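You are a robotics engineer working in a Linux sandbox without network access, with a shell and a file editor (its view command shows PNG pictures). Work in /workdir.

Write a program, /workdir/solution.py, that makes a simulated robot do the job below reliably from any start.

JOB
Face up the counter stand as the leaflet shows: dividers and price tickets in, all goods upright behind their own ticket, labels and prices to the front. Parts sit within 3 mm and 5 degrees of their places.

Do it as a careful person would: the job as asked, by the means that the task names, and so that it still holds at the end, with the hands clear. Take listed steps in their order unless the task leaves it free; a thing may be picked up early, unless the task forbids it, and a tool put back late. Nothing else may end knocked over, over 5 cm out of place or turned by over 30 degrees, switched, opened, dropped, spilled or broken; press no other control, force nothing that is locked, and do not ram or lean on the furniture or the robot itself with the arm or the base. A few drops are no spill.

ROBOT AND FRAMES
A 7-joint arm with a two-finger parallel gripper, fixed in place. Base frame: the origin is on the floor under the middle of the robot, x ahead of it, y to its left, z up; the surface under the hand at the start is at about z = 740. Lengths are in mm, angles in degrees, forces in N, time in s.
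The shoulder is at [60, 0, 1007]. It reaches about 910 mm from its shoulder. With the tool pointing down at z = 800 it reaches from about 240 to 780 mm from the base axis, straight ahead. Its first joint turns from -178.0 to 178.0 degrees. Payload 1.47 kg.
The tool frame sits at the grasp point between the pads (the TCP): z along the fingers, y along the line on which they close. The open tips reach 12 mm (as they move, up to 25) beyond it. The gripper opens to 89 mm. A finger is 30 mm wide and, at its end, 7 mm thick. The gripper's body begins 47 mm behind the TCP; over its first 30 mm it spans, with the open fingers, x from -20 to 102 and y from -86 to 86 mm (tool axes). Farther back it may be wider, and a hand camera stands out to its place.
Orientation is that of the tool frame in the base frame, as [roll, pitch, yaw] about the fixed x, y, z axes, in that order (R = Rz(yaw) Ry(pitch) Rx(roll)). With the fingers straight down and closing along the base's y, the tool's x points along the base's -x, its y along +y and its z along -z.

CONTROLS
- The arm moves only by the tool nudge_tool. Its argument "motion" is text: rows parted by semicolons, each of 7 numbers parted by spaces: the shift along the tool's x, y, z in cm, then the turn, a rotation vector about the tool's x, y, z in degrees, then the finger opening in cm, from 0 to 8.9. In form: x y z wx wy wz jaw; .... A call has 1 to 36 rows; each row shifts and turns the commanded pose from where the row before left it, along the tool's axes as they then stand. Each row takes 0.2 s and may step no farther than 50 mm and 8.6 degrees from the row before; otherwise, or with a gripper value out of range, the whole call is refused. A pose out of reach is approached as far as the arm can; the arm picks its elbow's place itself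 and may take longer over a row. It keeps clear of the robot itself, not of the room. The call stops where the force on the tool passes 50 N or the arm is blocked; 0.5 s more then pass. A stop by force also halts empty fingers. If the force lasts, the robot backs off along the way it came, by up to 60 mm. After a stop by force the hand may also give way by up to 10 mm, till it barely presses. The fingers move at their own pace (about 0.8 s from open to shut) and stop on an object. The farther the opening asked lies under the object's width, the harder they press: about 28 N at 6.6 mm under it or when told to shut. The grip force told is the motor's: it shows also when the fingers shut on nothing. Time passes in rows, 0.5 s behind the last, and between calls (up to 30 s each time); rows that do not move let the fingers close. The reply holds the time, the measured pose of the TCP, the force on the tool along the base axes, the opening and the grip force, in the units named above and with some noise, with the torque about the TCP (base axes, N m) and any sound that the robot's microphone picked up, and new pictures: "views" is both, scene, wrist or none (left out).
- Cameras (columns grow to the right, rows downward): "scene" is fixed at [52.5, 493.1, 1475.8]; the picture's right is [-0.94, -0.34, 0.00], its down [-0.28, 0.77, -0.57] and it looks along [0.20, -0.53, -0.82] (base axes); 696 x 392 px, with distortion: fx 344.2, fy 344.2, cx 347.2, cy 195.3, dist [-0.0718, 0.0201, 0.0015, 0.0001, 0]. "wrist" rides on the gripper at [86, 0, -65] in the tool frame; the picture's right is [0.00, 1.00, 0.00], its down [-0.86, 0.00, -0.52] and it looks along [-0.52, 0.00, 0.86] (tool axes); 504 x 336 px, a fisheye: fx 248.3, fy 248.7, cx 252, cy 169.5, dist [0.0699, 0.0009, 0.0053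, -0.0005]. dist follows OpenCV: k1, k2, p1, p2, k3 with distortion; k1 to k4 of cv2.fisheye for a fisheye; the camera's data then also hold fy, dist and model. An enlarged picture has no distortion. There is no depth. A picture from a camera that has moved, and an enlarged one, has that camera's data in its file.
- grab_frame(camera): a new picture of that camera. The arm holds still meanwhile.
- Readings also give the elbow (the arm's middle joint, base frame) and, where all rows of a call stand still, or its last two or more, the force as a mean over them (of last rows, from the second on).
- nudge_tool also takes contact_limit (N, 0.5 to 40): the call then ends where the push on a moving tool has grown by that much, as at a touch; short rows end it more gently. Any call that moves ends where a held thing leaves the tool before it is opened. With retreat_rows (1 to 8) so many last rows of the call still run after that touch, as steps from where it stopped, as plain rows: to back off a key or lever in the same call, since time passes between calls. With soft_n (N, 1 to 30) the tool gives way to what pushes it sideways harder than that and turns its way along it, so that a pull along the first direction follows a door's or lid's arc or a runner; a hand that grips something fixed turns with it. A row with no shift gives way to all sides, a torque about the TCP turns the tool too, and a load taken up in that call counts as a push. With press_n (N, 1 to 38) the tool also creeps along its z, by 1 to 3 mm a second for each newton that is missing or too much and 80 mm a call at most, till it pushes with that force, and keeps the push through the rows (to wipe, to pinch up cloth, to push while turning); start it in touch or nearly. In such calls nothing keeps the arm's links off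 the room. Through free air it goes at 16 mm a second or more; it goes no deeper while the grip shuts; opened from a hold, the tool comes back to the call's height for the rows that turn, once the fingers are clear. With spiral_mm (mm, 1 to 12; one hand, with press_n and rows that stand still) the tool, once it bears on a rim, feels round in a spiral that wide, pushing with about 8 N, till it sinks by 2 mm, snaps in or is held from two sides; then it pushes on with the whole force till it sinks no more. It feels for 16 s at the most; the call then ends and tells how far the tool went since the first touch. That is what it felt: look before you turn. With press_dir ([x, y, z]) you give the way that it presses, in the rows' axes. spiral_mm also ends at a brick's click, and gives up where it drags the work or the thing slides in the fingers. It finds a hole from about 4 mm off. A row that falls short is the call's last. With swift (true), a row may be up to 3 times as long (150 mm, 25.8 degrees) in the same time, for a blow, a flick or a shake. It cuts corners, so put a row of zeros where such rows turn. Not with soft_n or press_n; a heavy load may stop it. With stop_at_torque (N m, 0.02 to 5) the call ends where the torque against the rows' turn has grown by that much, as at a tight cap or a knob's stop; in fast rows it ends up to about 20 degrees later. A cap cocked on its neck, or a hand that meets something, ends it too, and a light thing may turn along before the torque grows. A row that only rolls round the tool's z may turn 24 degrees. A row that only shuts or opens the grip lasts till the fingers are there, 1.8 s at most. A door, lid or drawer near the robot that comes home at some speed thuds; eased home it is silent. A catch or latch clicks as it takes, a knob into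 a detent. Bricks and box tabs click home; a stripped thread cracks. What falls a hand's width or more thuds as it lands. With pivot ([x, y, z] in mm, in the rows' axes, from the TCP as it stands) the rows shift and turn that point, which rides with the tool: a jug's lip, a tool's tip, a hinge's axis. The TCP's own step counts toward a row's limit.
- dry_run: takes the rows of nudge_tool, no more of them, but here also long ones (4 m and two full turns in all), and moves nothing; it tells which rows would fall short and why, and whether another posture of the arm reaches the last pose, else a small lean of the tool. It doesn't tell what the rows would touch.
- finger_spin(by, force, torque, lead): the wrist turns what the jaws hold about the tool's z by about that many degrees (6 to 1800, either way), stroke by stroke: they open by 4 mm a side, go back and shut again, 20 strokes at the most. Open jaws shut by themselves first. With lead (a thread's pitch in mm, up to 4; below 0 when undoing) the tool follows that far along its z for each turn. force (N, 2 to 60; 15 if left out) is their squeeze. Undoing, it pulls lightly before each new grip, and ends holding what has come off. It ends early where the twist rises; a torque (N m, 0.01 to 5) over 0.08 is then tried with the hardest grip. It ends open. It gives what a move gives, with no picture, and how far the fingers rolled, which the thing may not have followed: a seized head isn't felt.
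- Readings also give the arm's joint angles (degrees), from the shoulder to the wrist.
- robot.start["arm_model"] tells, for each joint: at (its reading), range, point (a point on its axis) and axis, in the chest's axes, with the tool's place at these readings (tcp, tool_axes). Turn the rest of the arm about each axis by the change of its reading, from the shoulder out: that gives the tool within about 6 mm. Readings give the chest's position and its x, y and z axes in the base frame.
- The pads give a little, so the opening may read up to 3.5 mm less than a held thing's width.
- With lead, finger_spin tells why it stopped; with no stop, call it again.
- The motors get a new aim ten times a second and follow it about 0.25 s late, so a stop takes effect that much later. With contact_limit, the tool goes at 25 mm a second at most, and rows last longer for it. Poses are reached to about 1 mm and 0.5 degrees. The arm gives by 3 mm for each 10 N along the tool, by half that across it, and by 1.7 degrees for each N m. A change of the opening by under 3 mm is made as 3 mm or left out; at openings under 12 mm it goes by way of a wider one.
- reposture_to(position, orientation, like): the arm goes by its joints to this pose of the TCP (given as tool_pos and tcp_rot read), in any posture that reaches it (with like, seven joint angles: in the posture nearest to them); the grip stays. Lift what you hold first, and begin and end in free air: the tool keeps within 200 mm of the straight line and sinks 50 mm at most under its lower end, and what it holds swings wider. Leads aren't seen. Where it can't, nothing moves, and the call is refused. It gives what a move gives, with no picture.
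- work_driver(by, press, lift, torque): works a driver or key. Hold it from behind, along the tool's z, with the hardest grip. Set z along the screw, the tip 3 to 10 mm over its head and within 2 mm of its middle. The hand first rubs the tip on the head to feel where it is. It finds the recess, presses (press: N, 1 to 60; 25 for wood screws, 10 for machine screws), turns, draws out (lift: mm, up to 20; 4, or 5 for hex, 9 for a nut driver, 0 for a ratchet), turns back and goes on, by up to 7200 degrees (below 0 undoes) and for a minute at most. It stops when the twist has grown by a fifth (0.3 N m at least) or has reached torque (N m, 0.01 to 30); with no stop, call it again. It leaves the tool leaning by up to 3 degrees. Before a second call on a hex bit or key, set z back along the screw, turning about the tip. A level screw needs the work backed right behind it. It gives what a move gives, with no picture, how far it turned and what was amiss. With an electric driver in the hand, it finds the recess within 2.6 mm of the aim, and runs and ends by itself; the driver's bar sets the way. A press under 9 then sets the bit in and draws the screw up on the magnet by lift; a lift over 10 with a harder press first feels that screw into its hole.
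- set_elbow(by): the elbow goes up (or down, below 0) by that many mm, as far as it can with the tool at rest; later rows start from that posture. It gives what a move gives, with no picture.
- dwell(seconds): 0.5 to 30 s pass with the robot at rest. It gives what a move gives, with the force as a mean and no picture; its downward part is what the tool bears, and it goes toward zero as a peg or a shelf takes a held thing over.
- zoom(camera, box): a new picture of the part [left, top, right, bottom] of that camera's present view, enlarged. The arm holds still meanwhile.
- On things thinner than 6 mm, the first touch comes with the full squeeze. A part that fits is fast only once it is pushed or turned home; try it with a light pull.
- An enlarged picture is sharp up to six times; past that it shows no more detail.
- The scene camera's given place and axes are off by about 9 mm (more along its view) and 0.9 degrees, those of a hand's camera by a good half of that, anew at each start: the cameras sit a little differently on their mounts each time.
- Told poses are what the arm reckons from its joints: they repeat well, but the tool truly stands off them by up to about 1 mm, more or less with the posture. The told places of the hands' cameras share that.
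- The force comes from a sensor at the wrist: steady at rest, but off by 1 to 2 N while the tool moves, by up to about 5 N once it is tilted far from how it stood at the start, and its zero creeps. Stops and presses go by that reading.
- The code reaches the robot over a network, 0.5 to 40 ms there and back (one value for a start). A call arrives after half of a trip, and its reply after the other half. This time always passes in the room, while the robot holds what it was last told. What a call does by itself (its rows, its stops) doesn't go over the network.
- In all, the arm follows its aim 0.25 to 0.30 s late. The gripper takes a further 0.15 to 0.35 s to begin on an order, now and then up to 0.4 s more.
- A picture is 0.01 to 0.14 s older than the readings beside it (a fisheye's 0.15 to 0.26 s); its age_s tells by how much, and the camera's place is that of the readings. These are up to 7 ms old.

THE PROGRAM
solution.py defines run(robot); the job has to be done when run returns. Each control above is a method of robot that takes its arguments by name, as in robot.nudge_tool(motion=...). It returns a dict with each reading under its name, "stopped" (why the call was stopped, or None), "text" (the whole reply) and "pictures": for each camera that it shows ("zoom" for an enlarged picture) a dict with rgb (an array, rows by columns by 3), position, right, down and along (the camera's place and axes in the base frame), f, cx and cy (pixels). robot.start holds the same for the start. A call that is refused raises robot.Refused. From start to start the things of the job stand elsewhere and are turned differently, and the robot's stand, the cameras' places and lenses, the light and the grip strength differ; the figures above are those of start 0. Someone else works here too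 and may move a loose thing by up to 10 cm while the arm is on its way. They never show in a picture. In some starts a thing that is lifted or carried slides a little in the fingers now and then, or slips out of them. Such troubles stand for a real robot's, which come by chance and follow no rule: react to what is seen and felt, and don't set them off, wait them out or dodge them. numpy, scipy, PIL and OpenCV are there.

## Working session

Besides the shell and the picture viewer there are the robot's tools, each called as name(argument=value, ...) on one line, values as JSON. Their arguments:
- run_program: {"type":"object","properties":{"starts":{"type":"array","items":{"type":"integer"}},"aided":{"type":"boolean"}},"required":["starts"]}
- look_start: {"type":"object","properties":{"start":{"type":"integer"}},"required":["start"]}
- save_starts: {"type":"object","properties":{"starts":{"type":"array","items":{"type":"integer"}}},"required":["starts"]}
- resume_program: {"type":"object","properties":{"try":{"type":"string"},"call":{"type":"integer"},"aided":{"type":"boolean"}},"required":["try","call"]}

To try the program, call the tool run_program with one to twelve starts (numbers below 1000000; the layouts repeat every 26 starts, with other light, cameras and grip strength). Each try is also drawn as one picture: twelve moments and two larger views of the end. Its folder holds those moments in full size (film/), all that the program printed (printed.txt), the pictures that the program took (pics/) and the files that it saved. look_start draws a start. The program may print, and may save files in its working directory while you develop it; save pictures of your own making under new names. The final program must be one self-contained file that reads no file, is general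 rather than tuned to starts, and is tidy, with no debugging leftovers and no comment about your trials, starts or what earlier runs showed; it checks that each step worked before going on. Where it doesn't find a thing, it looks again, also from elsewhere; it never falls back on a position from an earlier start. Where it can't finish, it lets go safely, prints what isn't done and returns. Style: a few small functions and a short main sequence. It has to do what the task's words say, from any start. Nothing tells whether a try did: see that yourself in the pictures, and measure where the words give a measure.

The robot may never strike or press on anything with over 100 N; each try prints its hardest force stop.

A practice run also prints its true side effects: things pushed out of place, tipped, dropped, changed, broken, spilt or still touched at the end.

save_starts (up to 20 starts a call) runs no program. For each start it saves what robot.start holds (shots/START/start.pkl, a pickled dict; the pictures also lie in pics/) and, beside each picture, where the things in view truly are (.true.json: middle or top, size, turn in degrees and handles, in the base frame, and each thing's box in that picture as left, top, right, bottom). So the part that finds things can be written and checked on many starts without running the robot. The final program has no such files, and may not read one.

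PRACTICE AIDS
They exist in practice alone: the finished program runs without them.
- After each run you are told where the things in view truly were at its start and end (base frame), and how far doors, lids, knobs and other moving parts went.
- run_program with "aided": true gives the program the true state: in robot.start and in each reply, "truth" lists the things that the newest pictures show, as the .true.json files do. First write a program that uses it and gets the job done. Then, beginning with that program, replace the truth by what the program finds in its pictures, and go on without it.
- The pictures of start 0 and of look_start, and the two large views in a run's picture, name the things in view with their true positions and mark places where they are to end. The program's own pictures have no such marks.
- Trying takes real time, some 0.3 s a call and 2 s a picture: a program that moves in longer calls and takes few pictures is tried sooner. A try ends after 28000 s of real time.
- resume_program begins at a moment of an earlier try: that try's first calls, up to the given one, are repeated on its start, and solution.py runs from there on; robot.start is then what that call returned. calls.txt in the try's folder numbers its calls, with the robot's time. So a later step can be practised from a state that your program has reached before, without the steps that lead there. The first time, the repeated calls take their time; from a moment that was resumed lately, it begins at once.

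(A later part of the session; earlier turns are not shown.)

```bash
cd /workdir; ls; ls dev dev/src; wc -l dev/src/*.py; cat dev/mk.sh; cat dev/src/a_geom.py dev/src/b_view.py
```

```text
dev
pics
runs
shots
solution.py
start0
dev:
a.png
b.png
base.py
dl.py
m1.py
m2.py
m3.py
m4.py
m5.py
m6.py
m7.py
m8.py
m_scene0.png
m_wrist0.png
m_wrist1.png
mk.sh
mont.py
o1.txt
o2.txt
rec.py
spy.py
src
src_old
t2.py
t_find.py
t_held.py
t_map.py
t_plan.py
t_white.py
tab.py
truth.json
v1.py
vw.py
x1.py
x2.py
x3.py
x4.py
x5.py
x6.py
x7.py
x8.py
x9.py
xa.py

dev/src:
a_geom.py
b_view.py
c_arm.py
d_kinds.py
e_find.py
f_move.py
g_survey.py
h_hand.py
  159 dev/src/a_geom.py
  177 dev/src/b_view.py
  183 dev/src/c_arm.py
  180 dev/src/d_kinds.py
  166 dev/src/e_find.py
  114 dev/src/f_move.py
   87 dev/src/g_survey.py
  201 dev/src/h_hand.py
 1267 total
cd /workdir; cat dev/src/*.py dev/rec.py dev/spy.py dev/${1:-x9}.py > solution.py; python -m pyflakes solution.py 2>/dev/null | head; python -c "import ast;ast.parse(open('solution.py').read())"; date
import collections
import dataclasses
import functools
import itertools

import cv2
import numpy as np
from scipy import ndimage, optimize, spatial
from scipy.spatial.transform import Rotation

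# ---------------------------------------------------------------- geometry

X, Y, Z = np.eye(3)


def unit(v):
    v = np.asarray(v, float)
    return v / np.maximum(np.linalg.norm(v, axis=-1, keepdims=True), 1e-9)


def frame(origin=(0, 0, 0), axes=None):
    pose = np.eye(4)
    pose[:3, 3] = origin
    if axes is not None:
        pose[:3, :3] = axes
    return pose


def turn(axis, degrees):
    return frame(axes=cv2.Rodrigues(np.radians(degrees) * np.asarray(axis, float))[0])


def flat(x, y, z, yaw):
    return frame((x, y, z)) @ turn(Z, yaw)


def small(step):
    """The pose for a shift (mm) and a rotation vector (degrees)."""
    return frame(step[:3], cv2.Rodrigues(np.radians(step[3:6]))[0])


def inverse(pose):
    return frame(-pose[:3, :3].T @ pose[:3, 3], pose[:3, :3].T)


def step_between(a, b):
    """The shift and rotation vector, in the axes of pose a, that lead to pose b."""
    change = inverse(a) @ b
    return np.r_[change[:3, 3], Rotation.from_matrix(change[:3, :3]).as_rotvec(degrees=True)]


def apart(a, b):
    """Distance (mm) and angle (degrees) between two poses."""
    step = step_between(a, b)
    return np.linalg.norm(step[:3]), np.linalg.norm(step[3:])


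def put(pose, points):
    """Points given in a pose's axes, in the axes that the pose is given in."""
    return np.asarray(points, float) @ pose[:3, :3].T + pose[:3, 3]


def put_each(poses, points):
    return points @ poses[:, :3, :3].transpose(0, 2, 1) + poses[:, None, :3, 3]


def heading(vector):
    return np.degrees(np.arctan2(vector[1], vector[0]))


def toward(degrees):
    angle = np.radians(degrees)
    return np.stack([np.cos(angle), np.sin(angle), 0 * angle], -1)


def wrap(degrees):
    return (degrees + 180) % 360 - 180


def grid(*axes):
    return np.stack(np.meshgrid(*axes, indexing="ij"), -1).reshape(-1, len(axes)).astype(float)


def row_of_points(a, b, *extras):
    """Rows for points from a to b: the place, the direction from a to b, and the extras."""
    a, b = np.asarray(a, float), np.asarray(b, float)
    count = int(np.clip(np.linalg.norm(b - a) ** 0.7, 1, 24))
    points = a + np.outer((np.arange(count) + 0.75) / (count + 0.5), b - a)
    return np.c_[points, np.tile(np.concatenate([unit(b - a), *extras]), (count, 1))]


class Solid:
    """A convex body, given by its corners."""

    def __init__(self, corners):
        hull = spatial.ConvexHull(np.asarray(corners, float))
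        self.triangles = hull.points[hull.simplices]
        self.planes = np.unique(hull.equations.round(5), axis=0)
        self.hull = hull

    def rims(self):
        """Rows for points along the edges: place, direction, and the normals of the two faces that meet."""
        rows, normals = [], self.hull.equations[:, :3]
        for face, (corners, neighbours) in enumerate(zip(self.triangles, self.hull.neighbors)):
            for k, other in enumerate(neighbours):
                if other > face and normals[face] @ normals[other] < 0.9999:
                    rows.append(row_of_points(corners[k - 1], corners[k - 2], normals[face], normals[other]))
        return np.concatenate(rows)

    @functools.cache
    def skin(self, spacing):
        """Points spread over the surface."""
        points = []
        for corners in self.triangles:
            steps = int(np.ptp(corners, axis=0).max() / spacing * 1.5) + 1
            mix = grid(range(steps + 1), range(steps + 1)) / steps
            points.append(np.c_[mix, 1 - mix.sum(1)][mix.sum(1) < 1.001] @ corners)
        points = np.concatenate([self.triangles.reshape(-1, 3)] + points)
        return points[np.unique((points / spacing).round(), axis=0, return_index=True)[1]]

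    def depth(self, points):
        """How far the points lie outside of the body (below zero: inside)."""
        return (points @ self.planes[:, :3].T + self.planes[:, 3]).max(-1)

    def hides(self, points, eye, grow):
        """Whether the body, grown by a margin, stands between each point and the eye."""
        start = points @ self.planes[:, :3].T + self.planes[:, 3] - grow
        end = self.planes[:, :3] @ eye + self.planes[:, 3] - grow
        cross = start / np.where(np.abs(start - end) < 1e-9, 1e-9, start - end)
        enter = np.where((start > 0) & (end <= 0), cross, 0).max(1)
        leave = np.where((start <= 0) & (end > 0), cross, 1).min(1)
        return (enter < leave) & ~((start > 0) & (end > 0)).any(1)


def box(xs, ys, zs):
    return Solid(grid(xs, ys, zs))


def slab(xs, outline):
    """A prism along x with an outline of (y, z) corners."""
    return Solid([(x, y, z) for x in xs for y, z in outline])


def lathe(outline, step=20):
    """A convex body of revolution about z with an outline of (radius, z) corners."""
    return Solid([r * way + z * Z for r, z in outline for way in toward(np.arange(0, 360, step))])


def clearance(points, bodies):
    """For each set of points, its least distance (up to 40 mm) from the (pose, solids) bodies."""
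    least = np.full(points.shape[:-1], 40.0)
    for pose, solids in bodies:
        local = put(inverse(pose), points)
        corners = np.concatenate([solid.triangles.reshape(-1, 3) for solid in solids])
        near = ((local > corners.min(0) - 40) & (local < corners.max(0) + 40)).all(-1)
        for solid in solids if near.any() else ():
            least[near] = np.minimum(least[near], solid.depth(local[near]))
    return least.min(-1)
# ---------------------------------------------------------------- pictures

CAMERA = frame((86.2, -0.2, -64.4), np.c_[Y, unit((-0.8558, 0, -0.5173)), unit((-0.5173, 0, 0.8558))])


class View:
    """A picture of the hand's camera. `told` is the camera's pose as the robot reports it."""

    def __init__(self, picture, mount, gap):
        rgb = picture["rgb"].astype(np.float32)
        self.log = np.log(cv2.GaussianBlur(rgb, (0, 0), 0.7) + 0.06 * rgb.mean() + 1)
        self.size = np.array(rgb.shape[1::-1])
        self.f = np.array([picture["f"], picture.get("fy", picture["f"])])
        self.centre = np.array([picture["cx"], picture["cy"]])
        self.dist = picture.get("dist")
        axes = Rotation.from_matrix(np.c_[picture["right"], picture["down"], picture["along"]])
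        self.told = frame(picture["position"], axes.as_matrix())
        self.tool = self.told @ inverse(CAMERA)
        self.camera = self.told @ mount
        self.gap = gap

    @property
    def eye(self):
        return self.camera[:3, 3]

    def standing_out(self):
        """For each pixel, from 0 to 1, how much it differs from its wider surroundings."""
        around = cv2.medianBlur(np.clip(self.log * 45, 0, 255).astype(np.uint8), 2 * int(min(self.f[0] / 7, 120)) + 1)
        return np.clip(np.linalg.norm(self.log - around / 45, axis=2) / 0.25, 0, 1)

    def pixels(self, points, camera=None):
        local = put(inverse(self.camera if camera is None else camera), points)
        if self.dist is None:
            return local[..., :2] / np.maximum(local[..., 2:], 1e-3) * self.f + self.centre
        radius = np.linalg.norm(local[..., :2], axis=-1, keepdims=True) + 1e-9
        angle = np.minimum(np.arctan2(radius, local[..., 2:]), 1.6)
        bent = angle * np.polyval([*self.dist[::-1], 1], angle ** 2)
        return local[..., :2] / radius * bent * self.f + self.centre

    def inside(self, pixels, border=2):
        return ((pixels >= border) & (pixels <= self.size - 1 - border)).all(-1)

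    def px_per_mm(self, points):
        return self.f[0] / np.linalg.norm(points - self.eye, axis=-1)


def sample(image, pixels):
    """The image's values at an array of pixel positions."""
    rows = pixels.reshape(-1, 2).astype(np.float32)
    padded = np.zeros((-(-len(rows) // 1024) * 1024 or 1024, 2), np.float32)
    padded[:len(rows)] = rows
    values = cv2.remap(image, padded.reshape(-1, 1024, 2), None, cv2.INTER_LINEAR,
                       borderMode=cv2.BORDER_REPLICATE)
    return values.reshape(len(padded), -1)[:len(rows)].reshape(pixels.shape[:-1] + image.shape[2:])


def hidden(points, eye, bodies, grow):
    """Which points are out of sight behind any of the (pose, solids) bodies."""
    near = points + unit(eye - points) * 0.7
    out = np.zeros(len(points), bool)
    for pose, solids in bodies:
        back = inverse(pose)
        local, local_eye = put(back, near), put(back, eye)
        for solid in solids:
            out |= solid.hides(local, local_eye, grow)
    return out


# ---------------------------------------------------------------- fitting models to edges
# An edge point is a row of 12 numbers: its place, the edge's direction, a direction across the edge,
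# and how the colour changes that way (zeros where any change will do).

ANY, LIGHTER, DARKER = np.zeros(3), np.ones(3), -np.ones(3)


def edge(a, b, across, change):
    return row_of_points(a, b, across, unit(change))


def outline(solid, eye, change, creases=True):
    """The edges that a convex solid shows; `change` is the colour's change outward at its silhouette."""
    rims = solid.rims
    first, second = ((unit(eye - rims[:, :3]) * rims[:, k:k + 3]).sum(1) > 0.07 for k in (6, 9))
    sharp = creases & ((rims[:, 6:9] * rims[:, 9:]).sum(1) < 0.9)
    rows = np.c_[rims[:, :6], unit(rims[:, 6:9] + rims[:, 9:]), np.outer(first != second, unit(change))]
    return rows[(first != second) | (first & sharp)]


def mirrored(edges):
    return np.r_[edges, edges * np.r_[np.tile([-1, 1, 1], 3), np.ones(3)]]


def edge_strength(view, pixels, normal, offsets, change):
    """How strongly the picture shows each edge at offsets (pixels) along its normal."""
    line = pixels[:, None] + offsets[..., None] * normal[:, None]
    along = normal[:, None, ::-1] * (1, -1)
    half = np.maximum(offsets[:, 1] - offsets[:, 0], 1.0)[:, None, None] * normal[:, None]
    slope = np.mean([sample(view.log, line + half + k * along) - sample(view.log, line - half + k * along)
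                     for k in (-3, -1, 1, 3)], 0)
    signed = (slope * change[:, None]).sum(2)
    return np.where(change.any(1)[:, None], signed, np.linalg.norm(slope, axis=2)) * view.inside(line, 3)


def probe(view, edges, pose, nudged, reach):
    """Look across the edges, `reach` mm each way.

    Returns for each edge point the offsets looked at (mm), the edge's strength there,
    and how far the edge shifts when the pose changes to each of the nudged ones."""
    points = put(pose, edges[:, :3])
    pixels, scale = view.pixels(points), view.px_per_mm(points)[:, None]
    normal = unit(view.pixels(put(pose, edges[:, :3] + 0.2 * edges[:, 3:6])) - pixels)[:, ::-1] * (1, -1)
    across = view.pixels(put(pose, edges[:, :3] + 0.2 * edges[:, 6:9])) - pixels
    normal *= np.where((normal * across).sum(1) < 0, -1, 1)[:, None]
    offsets = np.maximum(reach, 2 / scale) * np.linspace(-1, 1, 41)
    shifts = ((view.pixels(put_each(nudged, edges[:, :3])) - pixels) * normal).sum(2).T / scale
    return offsets, edge_strength(view, pixels, normal, offsets * scale, edges[:, 9:]), shifts


def vote(offsets, strength, slopes, spread, reach):
    """Of many steps tried, the one that lays the most edges on edges of the picture."""
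    sizes = np.minimum(spread, 0.8 * reach / (np.percentile(np.abs(slopes), 80, axis=0) + 1e-6))
    tries = np.random.default_rng(0).uniform(-1, 1, (5000, len(sizes)))
    merit = ndimage.maximum_filter1d(np.sqrt(np.clip(strength - 0.03, 0, 0.3)), 3, axis=1)
    merit = np.pad(ndimage.gaussian_filter1d(merit, 1.0, axis=1), ((0, 0), (1, 1)), "mean")
    rows = np.arange(0, len(slopes), len(slopes) // 400 + 1)
    index = np.clip((tries * sizes) @ slopes[rows].T / offsets[rows, -1] * 20 + 21.5, 0, 42).astype(int)
    return sizes * tries[(merit[rows, index].mean(1) * (1 - 0.1 * (tries ** 2).mean(1))).argmax()]


def peaks(offsets, strength):
    """The offset of the likeliest edge in each row, and a weight from 0 to 1."""
    inner = strength[:, 1:-1]
    tops = (inner >= strength[:, :-2]) & (inner > strength[:, 2:]) & (inner > 0.04)
    merit = tops * np.sqrt(np.abs(inner)) * (1 - 0.5 * np.linspace(-1, 1, inner.shape[1]) ** 2)
    rows, best = np.arange(len(inner)), merit.argmax(1) + 1
    before, here, after = (strength[rows, best + k] for k in (-1, 0, 1))
    between = np.clip(0.5 * (before - after) / np.minimum(before + after - 2 * here, -1e-6), -0.5, 0.5)
    return offsets[rows, best] + between * offsets[:, -1] / 20, np.clip(here / 0.2, 0, 1) * tops.any(1)


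def settle(miss, weight, slopes, state, spread, scale):
    """The step that best takes up the misses (mm), heeding outliers little and the spread of each unknown.

    Blur makes all things look a little thicker or thinner, which is solved for on the side."""
    slopes, state, spread = np.c_[slopes, scale], np.r_[state, 0], np.r_[spread, 2]
    trust = min(1.0, 100 / max(weight.sum(), 1)) / np.maximum(scale, 0.3) ** 2
    step = np.zeros(len(state))
    for _ in range(6):
        pull = trust * weight / (1 + ((miss - slopes @ step) / scale) ** 2)
        normal = slopes.T @ (slopes * pull[:, None]) + np.diag((spread / 2) ** -2.0)
        step = np.linalg.solve(normal, slopes.T @ (pull * miss) - state / (spread / 2) ** 2)
    return step[:-1]


def align(edges_in, views, poses_for, spread, reach):
    """Fit unknowns, each within about its spread, so that a model's edges lie on those of the pictures.

    poses_for(unknowns) gives the model's pose for each view and edges_in(view, pose) its edges in sight.
    Returns the unknowns, and the share of the edges that bear out the worse of the first two."""
    spread, state = np.asarray(spread, float), np.zeros(len(spread))
    for reach in [r for r in (reach, reach / 2.5) if r > 2.5] + [2.5, 1.5, 1.0, 0.8]:
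        nudged = np.array([poses_for(state + 0.01 * d) for d in np.eye(len(state))])
        probes = [probe(view, edges, pose, nudged[:, i], reach)
                  for i, (view, pose) in enumerate(zip(views, poses_for(state)))
                  if len(edges := edges_in(view, pose))]
        if sum(len(found[0]) for found in probes) < 12:
            return state, 0.0
        offsets, strength, shifts = map(np.concatenate, zip(*probes))
        miss, weight = peaks(offsets, strength)
        if reach > 2.5:
            state = state + vote(offsets, strength, shifts / 0.01, spread, reach)
        else:
            state = state + settle(miss, weight, shifts / 0.01, state, spread, offsets[:, -1] / 4)
    found = (weight > 0.25) & (np.abs(miss) < offsets[:, -1] * 0.6)
    bearing = shifts[:, :2] ** 2 + 1e-7
    return state, (found @ bearing / bearing.sum(0)).min()
```

```bash
cd /workdir; cat dev/src/c_arm.py dev/src/d_kinds.py
```

```text
# ---------------------------------------------------------------- the arm

OPEN = 89.0
HAND_BODY = [Solid(np.r_[grid((-22, 22), (-53, 53), [-47]), grid((-36, 36), (-53, 53), (-90, -150))]),
             box((-62, -30), (-25, 25), (-133, -82)),
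             lathe([(50, -150), (50, -300)]),
             Solid(np.r_[grid((77, 102), (-15, 15), [-52]), grid((75, 118), (-15, 15), (-75, -110))]),
             box((30, 90), (-6, 6), (-150, -95))]


class Trouble(Exception):
    """A step did not work out; the job goes on from a new look at things."""


def tip_reach(gap):
    """How far the finger tips reach beyond the TCP at this opening."""
    return np.sqrt(55 ** 2 - (gap / 2 - 10) ** 2) - 29.8


@functools.cache
def fingers(gap):
    """The fingers and their links at an opening, in the tool's axes."""
    pad, tip = gap / 2, tip_reach(gap)
    elbow = (53 + 0.4 * gap, -36 - 0.0042 * gap ** 2)
    outlines = [(15.5, [(pad, tip), (pad + 7, tip), (pad + 7, tip - 40), (pad, tip - 40)]),
                (12, [(pad + 7, tip - 8), (pad + 14, tip - 8), (pad + 17, tip - 55), (pad + 3, tip - 55)]),
                (15, [(pad + 17, tip - 44), elbow, (elbow[0], elbow[1] - 14), (20, -60), (pad + 3, tip - 44)])]
    return [slab((-half, half), [(side * y, z) for y, z in outline]) for half, outline in outlines for side in (1, -1)]


@functools.cache
def hand_points(gap):
    return np.concatenate([s.skin(7) for s in fingers(gap)] + [s.skin(16) for s in HAND_BODY])


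def hand_pose(position, camera_side, lean=0.0):
    """The fingers point down, the camera is toward the heading `camera_side`, and the hand leans that way."""
    return flat(*position, camera_side) @ turn(X, 180) @ turn(Y, -lean)


def look_pose(target, camera_side, lean, distance):
    """The tool's pose that has the camera look at a point, over the fingers, from a distance."""
    pose = hand_pose((0, 0, 0), camera_side, lean)
    return frame(target - put(pose @ CAMERA, unit((0, -0.12, 1)) * distance)) @ pose


class Kinematics:
    """Forward and inverse kinematics for many postures at once; angles in degrees."""

    def __init__(self, start):
        model, chest = start["arm_model"], np.array(start["chest axes"])
        self.rest, self.limits = np.array(model["at"]), np.array(model["range"])
        self.points = np.array(model["point"]) @ chest + start["chest position"]
        self.axes = unit(np.array(model["axis"]) @ chest)
        self.tool = measured_pose(start)
        self.shoulder = self.points[1]

    def forward(self, joints):
        """The tool's poses, and a point on each joint's axis with its direction."""
        pose = np.tile(np.eye(4), (len(joints), 1, 1))
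        points, axes = [], []
        for point, axis, angle in zip(self.points, self.axes, np.radians(joints - self.rest).T):
            points.append(pose[:, :3, :3] @ point + pose[:, :3, 3])
            axes.append(pose[:, :3, :3] @ axis)
            link = np.tile(np.eye(4), (len(joints), 1, 1))
            link[:, :3, :3] = Rotation.from_rotvec(np.outer(angle, axis)).as_matrix()
            link[:, :3, 3] = point - link[:, :3, :3] @ point
            pose = pose @ link
        return pose @ self.tool, np.stack(points, 1), np.stack(axes, 1)

    def solve(self, goals, near=None):
        """Elbow-up postures for the goals (reached from `near`, if given), and which of them are usable."""
        goals = np.asarray(goals).reshape(-1, 4, 4)
        joints = np.tile([0.0, 10, 0, 100, 0, 70, 0], (len(goals), 1))
        joints[:, 0] = heading((goals[:, :3, 3] - self.shoulder).T)
        joints[:, 6] = wrap(joints[:, 0] - heading(goals[:, :3, 1].T) - 90)
        if near is not None:
            joints[:] = near
        for count in range(36):
            poses, points, axes = self.forward(joints)
            twist = Rotation.from_matrix(goals[:, :3, :3] @ poses[:, :3, :3].transpose(0, 2, 1)).as_rotvec()
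            miss = np.c_[(goals[:, :3, 3] - poses[:, :3, 3]) / 300, twist]
            slopes = np.concatenate([np.cross(axes, poses[:, None, :3, 3] - points) / 300, axes], 2)
            liking = np.zeros_like(joints)
            if near is None and count < 30:
                liking[:, 2] = -0.25 * joints[:, 2]
                liking[:, 6] = -2.0 * (count > 8) * (joints[:, 6] - np.clip(joints[:, 6], -150, 150))
            wanted = miss - np.einsum("nji,nj->ni", slopes, np.radians(liking))
            gain = np.linalg.solve(slopes.transpose(0, 2, 1) @ slopes + 1e-3 * np.eye(6), wanted[..., None])
            step = liking + np.degrees(slopes @ gain)[..., 0]
            joints += step * np.minimum(1, 25 / (np.abs(step).max(1, keepdims=True) + 1e-9))
            joints[:, 3] = np.maximum(joints[:, 3], 30)
            if near is None:
                joints[:, 6] = wrap(joints[:, 6])
        free = ((joints > self.limits[:, 0] + 3) & (joints < self.limits[:, 1] - 3)).all(1)
        return joints, free & (np.abs(miss).max(1) < 2e-3) & (joints[:, 3] > 36) & (np.abs(joints[:, 5]) > 12)


def strain(joints):
    """How awkward postures are: a swung-out elbow, a stretched arm, or a wrist near its stops."""
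    return (np.abs(joints[:, 2]) / 30 + np.maximum(np.abs(joints[:, 6]) - 150, 0) / 15
            + np.maximum(55 - joints[:, 3], 0) / 12 + np.maximum(joints[:, 3] - 155, 0) / 10
            + np.maximum(30 - joints[:, 5], 0) / 10 + np.maximum(np.abs(joints[:, 4]) - 90, 0) / 30)


def measured_pose(reading):
    return frame(reading["tool_pos"], Rotation.from_euler("xyz", reading["tcp_rot"], degrees=True).as_matrix())


class Arm:
    """Moves the tool and takes pictures."""

    def __init__(self, robot):
        self.robot, self.reading = robot, robot.start
        self.kinematics = Kinematics(robot.start)
        self.jaw = OPEN
        self.mount = np.eye(4)
        self.wide = View(robot.start["pictures"]["wrist"], self.mount, self.gap)

    @property
    def pose(self):
        return measured_pose(self.reading)

    @property
    def gap(self):
        return round(self.reading["finger_gap"])

    @property
    def joints(self):
        return np.array(self.reading["joint angles"])

    @property
    def force(self):
        return np.array(self.reading["wrist_force"])

    def send(self, steps, **options):
        """Run steps (mm and degrees, in the tool's axes), then let the arm come to rest."""
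        steps = list(steps) + [np.zeros(6)] * 2
        for first in range(0, len(steps), 36):
            rows = [np.r_[step[:3] / 10, step[3:], self.jaw / 10] for step in steps[first:first + 36]]
            motion = "; ".join(" ".join(f"{value:.4f}" for value in row) for row in rows)
            self.reading = self.robot.nudge_tool(motion=motion, **options)
            if self.reading["stopped"]:
                return False
        return True

    def glide(self, *goals, stride=25.0, **options):
        """Go straight from pose to pose, `stride` mm a row. Returns whether nothing stopped the move."""
        stations = [self.pose]
        for goal in goals:
            start, whole = stations[-1], step_between(stations[-1], goal)
            count = int(max(np.linalg.norm(whole[:3]) / stride, np.linalg.norm(whole[3:]) / 6)) + 1
            stations += [start @ small(whole * k / count) for k in range(1, count + 1)]
        return self.send([step_between(a, b) for a, b in itertools.pairwise(stations)], **options)

    def set_jaw(self, opening):
        self.jaw = float(np.clip(opening, 0, OPEN))
        self.send([np.zeros(6)] * (3 + int(abs(self.jaw - self.gap) / 25)))

    def swing(self, joints):
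        """Go by the joints to a posture, in legs short enough to be taken directly."""
        start = self.joints
        legs = int(np.abs(joints - start)[[0, 1, 2, 3, 4, 5]].max() / 50) + 1
        for posture in np.linspace(start, joints, legs + 1)[1:]:
            goal = self.kinematics.forward(posture[None])[0][0]
            try:
                self.reading = self.robot.reposture_to(
                    position=goal[:3, 3].tolist(), like=posture.tolist(),
                    orientation=Rotation.from_matrix(goal[:3, :3]).as_euler("xyz", degrees=True).tolist())
            except self.robot.Refused as refusal:
                raise Trouble(f"the arm refused a move: {refusal}")
            if self.reading["stopped"]:
                raise Trouble(f"a move was stopped: {self.reading['stopped']}")

    def snap(self, points=None):
        """A picture of the whole view, or an enlarged one of the part that holds these points."""
        if points is None:
            return View(self.robot.grab_frame(camera="wrist")["pictures"]["wrist"], self.mount, self.gap)
        pixels = self.wide.pixels(points, self.pose @ CAMERA @ self.mount)
        size = self.wide.size
        low, high = np.clip(pixels.min(0) - 6, 0, size - 40), np.clip(pixels.max(0) + 6, 40, size)
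        corners = np.r_[low, np.maximum(high, low + 40)].astype(int).tolist()
        return View(self.robot.zoom(camera="wrist", box=corners)["pictures"]["zoom"], self.mount, self.gap)
# ---------------------------------------------------------------- the things of the job
# Each stands on its origin with z up. Goods and the stand have their front toward -y; plates are thin along x.

TABLE = 740.0
WHITE = np.log([235.0, 235, 235])


def chroma(colour):
    """A log colour without its brightness."""
    return colour - colour.mean(-1, keepdims=True)


Grip = collections.namedtuple("Grip", "pose width cost")


def grip_at(tip, camera_side, lean, width, cost):
    """The grip that has the finger tips at this point when they are shut on this width."""
    return Grip(hand_pose(tip, camera_side, lean) @ frame(-tip_reach(width) * Z), width, cost)


class Stand:
    name, colour, middle = "stand", np.log([40.0, 115, 75]), 55 * Z
    rests, turns, marks = [frame()], [0], grid((-60, 60), [40], [30])
    solids = [box((-140, 140), (-80, 80), (0, 12)),
              box((-140, 140), (-68, -64), (0, 23)), box((-140, 140), (76, 80), (0, 124.5)),
              *[slab((side * 136.3, side * 139.7), [(-64, 0), (-64, 30), (16, 86), (76, 86), (76, 0)])
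                for side in (1, -1)],
              *[box((x - 31.2, x + 31.2), (6.3, 76), (0, 54)) for x in (-102, -34, 34, 102)]]
    faces = np.c_[grid(range(-130, 131, 10), [75.9], (62, 75, 88)), np.tile(-Y, (81, 1))]

    def __init__(self):
        green = WHITE - self.colour
        rows = [edge((0, 75.8, 93.3), (134, 75.8, 93.3), -Z, green),
                edge((0, 75.8, 122.8), (134, 75.8, 122.8), Z, green),
                edge((135.9, 75.8, 95), (135.9, 75.8, 121), X, green),
                edge((0, -67.8, 23.15), (134, -67.8, 23.15), Y + Z, LIGHTER),
                edge((0, -63.8, 23.15), (134, -63.8, 23.15), Z - Y, LIGHTER),
                edge((0, -80.5, 15.7), (138, -80.5, 15.7), Y + Z, ANY),
                edge((0, 80, 125), (138, 80, 125), Z - Y, LIGHTER)]
        for x, side in ((2.4, 1), (65.6, -1), (70.4, 1)):
            rows += [edge((x, 9, 54.65), (x, 72, 54.65), side * X + Z, LIGHTER),
                     edge((x, 6, 16), (x, 6, 50), side * X, LIGHTER)]
        for x in (34, 102):
            rows += [edge((x - 26, 6, 56.6), (x + 26, 6, 56.6), Y + Z, ANY),
                     edge((x - 24, -71.7, 14), (x + 24, -71.7, 14), Y + Z, LIGHTER),
                     edge((x - 24, -76.05, 14), (x + 24, -76.05, 14), Z - Y, LIGHTER)]
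        for x, side in ((140.05, -1), (136.4, 1)):
            rows += [edge((x, 20, 86.4), (x, 72, 86.4), side * X + Z, LIGHTER),
                     edge((x, -60, 33.7), (x, 12, 83.55), side * X + Z, LIGHTER)]
        self.rows = mirrored(np.concatenate(rows))

    def edges(self, eye, printed):
        return self.rows

    def pattern(self, rest):
        """Points in the thing, points just beside them outside of it, and which of the first are coloured."""
        header = grid(np.linspace(-128, 128, 9), [75.8], (100, 116))
        ends = grid((-128, 128), [75.8], (100, 108, 116))
        return (np.r_[header, ends], np.r_[header + (header - (0, 75.8, 108)) * (0, 0, 2.5), ends * (1.15, 1, 1)],
                np.ones(24, bool))


class Part:
    """What dividers, tickets and goods share."""

    def pattern(self, rest):
        """Points in the thing, points just beside them outside of it, and which of the first are coloured."""
        up = rest[2, :3]
        solids = self.outlined[:1] if up[2] > 0.9 else self.outlined
        rims = [outline(solid, 3000 * up + self.middle + (9, 7, 5), ANY, False) for solid in solids]
        rims = [rows[(rows[:, 6:9] @ up > -0.1) & (np.abs(rows[:, 3:6] @ up) < 0.8)] for rows in rims]
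        rims = [rows[::len(rows) // 16 + 1] for rows in rims]
        rows = np.concatenate(rims)
        outward = unit(rows[:, 6:9] - np.outer(rows[:, 6:9] @ up, up))
        inner = rows[:, :3] - min(5, self.width / 2) * outward - up
        return inner, rows[:, :3] + self.margin * outward, np.arange(len(rows)) < len(rims[0])


class Plate(Part):
    """A divider, or a ticket with a white price field on its +x face."""
    rests, margin, marks = [frame(5 * Z)], 13, grid([0], (-20, 20), [28])

    def __init__(self, name, colour, width, corners, tips, way_in, price=None):
        self.name, self.colour, self.width, self.price = name, np.log(colour), width, price
        self.solids = self.outlined = [slab((-width / 2, width / 2), corners)]
        self.middle = self.solids[0].hull.points.mean(0)
        self.way_in = way_in
        self.turns = (0, 180) if price else (0,)
        face = grid([width / 2], range(-24, 25, 2), range(15, 37, 2))
        self.faces = np.concatenate([np.c_[face, np.tile(X, (len(face), 1))] * (s, s, 1, s, s, 1) for s in (1, -1)])
        self.grips = [grip_at((0, y, z), side, lean, width, abs(lean) / 12 + k / 2 + (side > 0 and not price))
                      for k, (y, z) in enumerate(tips) for side in (90, -90) for lean in range(-30, 31, 10)]

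    def paint(self, points):
        half, low, high = self.price
        field = (points[:, 0] > 0) & (np.abs(points[:, 1]) < half) & (points[:, 2] > low) & (points[:, 2] < high)
        return np.where(field[:, None], 0.7 * WHITE + 0.3 * self.colour, self.colour)

    def edges(self, eye, printed):
        return outline(self.solids[0], eye, -chroma(self.colour))


class Good(Part):
    """A jar or a bottle: a coloured cap, a coloured label with a white field in front and a white label behind."""
    turns, margin = range(0, 360, 3), 6
    way_in = [frame(15 * Z), frame()]

    def __init__(self, name, colour, filling, height, body, cap, labels):
        self.name, self.colour, self.filling, self.labels = name, np.log(colour), np.log(filling), labels
        self.radius, (cap_radius, cap_low, cap_high) = body[0][0], cap
        self.width, self.middle, self.marks = 2 * self.radius, height / 2 * Z, np.outer((0.4, 0.9), height * Z)
        self.solids = [lathe([(cap_radius, cap_low), (cap_radius, height)]), lathe(body)]
        self.outlined = [lathe([(cap_radius, cap_low), (cap_radius, cap_high)], 5), lathe(body, 5)]
        self.rests = [frame(3 * Z), frame((self.radius + 3) * Z) @ turn(Y, 90)]
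        angle, z = grid(range(0, 360, 3), np.arange(labels[0][0] - 8, labels[0][1] + 5, 3)).T
        self.faces = np.c_[(self.radius + 0.3) * toward(angle) + np.outer(z, Z), toward(angle)]
        self.grips = [grip_at((height - 14) * Z, side, lean, 2 * cap_radius, abs(lean) / 10)
                      for side in range(0, 360, 15) for lean in (-32, -22, -11, 0, 11, 22, 32)]
        self.grips += [grip_at(0.42 * height * Z - 5 * toward(side), side, lean, self.width, 5)
                       for side in range(0, 360, 10) for lean in (40, 50)]

    def paint(self, points):
        angle, z = wrap(heading(points.T) + 90), points[:, 2]
        colours = np.tile(self.filling, (len(points), 1))
        back_low, back_high = self.labels[2][:2]
        barcode = (back_low + 3, 0.6 * back_low + 0.4 * back_high, 28)
        for (low, high, half), middle, colour in zip(
                self.labels + [barcode], (0, 0, 180, 180),
                (self.colour, 0.75 * WHITE + 0.25 * self.colour, WHITE - 0.15, WHITE - 0.6)):
            colours[(np.abs(wrap(angle - middle)) < half) & (z > low) & (z < high)] = colour
        return colours

    def edges(self, eye, printed):
        body = outline(self.outlined[1], eye, ANY, False)
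        rows = [outline(self.outlined[0], eye, -chroma(self.colour), False), body[np.abs(body[:, 5]) > 0.5]]
        changes = (-chroma(self.colour), self.colour - WHITE, DARKER)
        for (low, high, half), middle, change in zip(self.labels, (-90, -90, 90), changes) if printed else ():
            angles = middle + np.arange(8 - half, half - 7, 5)
            border = [np.c_[(self.radius + 0.2) * toward(angles) + z * Z, toward(angles + 90),
                            np.tile(np.r_[side * Z, unit(change)], (len(angles), 1))]
                      for z, side in ((low, -1), (high, 1))]
            for side in (1, -1):
                foot = (self.radius + 0.2) * toward(middle + side * half)
                border.append(edge(foot + (low + 3) * Z, foot + (high - 3) * Z,
                                   toward(middle + side * (half + 90)), change))
            border = np.concatenate(border)
            rows.append(border[(unit(border[:, :2]) * unit(eye[:2] - border[:, :2])).sum(1) > 0.25])
        return np.concatenate(rows)


def bottle(name, colour, filling):
    return Good(name + " bottle", colour, filling, 150, [(23, 0), (23, 98), (12, 122)], (14.8, 128.2, 148.2),
                [(32.5, 89.8, 73), (51.4, 75.3, 58.3), (38.2, 79.2, 40.5)])


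def jar(name, colour):
    return Good(name + " jar", colour, (190, 190, 190), 102, [(25, 0), (25, 80)], (25.6, 85.7, 100.3),
                [(19.4, 75, 72), (37.5, 61.2, 58.4), (25.2, 65.1, 40.3)])


def ticket(name, colour):
    return Plate(name + " ticket", colour, 3, grid((-26, 26), (0, 38)), [(0, 23), (0, 27)],
                 [frame(16 * Z), frame()], price=(15.7, 10.7, 25.7))


TEAL, ORANGE, BLUE, RED = (45, 115, 130), (215, 145, 50), (70, 110, 210), (195, 70, 60)
STAND = Stand()
DIVIDER = Plate("divider", (110, 152, 129), 4, [(-69, 0), (69, 0), (69, 85), (10, 85), (-69, 30)], [(18, 61)],
                [frame((0, 69 + y, z)) @ turn(X, 3) @ frame(-69 * Y) for y, z in ((-3, 58), (1.5, 8))])
TICKETS = [ticket("soy sauce", TEAL), ticket("vinegar", ORANGE), ticket("sugar", BLUE), ticket("salt", RED)]
GOODS = [bottle("soy sauce", TEAL, (45, 45, 45)), bottle("vinegar", ORANGE, (95, 70, 45)),
         jar("sugar", BLUE), jar("salt", RED)]

# The leaflet's steps in their order: what goes where on the stand. In a row the low jars go in before the bottles.
Place = dataclasses.make_dataclass("Place", ["name", "kind", "pose"], eq=False)
LANES = (-102, -34, 34, 102)
PLACES = ([Place(f"divider {k + 1}", DIVIDER, flat(x, 6, 12, 0)) for k, x in enumerate((-68, 0, 68))]
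          + [Place(kind.name, kind, flat(x, -73.9, 6, -90)) for kind, x in zip(TICKETS, LANES)]
          + [Place(f"{row} {GOODS[k].name}", GOODS[k], flat(LANES[k], y, z, 0))
             for row, y, z in (("back", 41, 57), ("front", -29, 12)) for k in (2, 3, 1, 0)])
```

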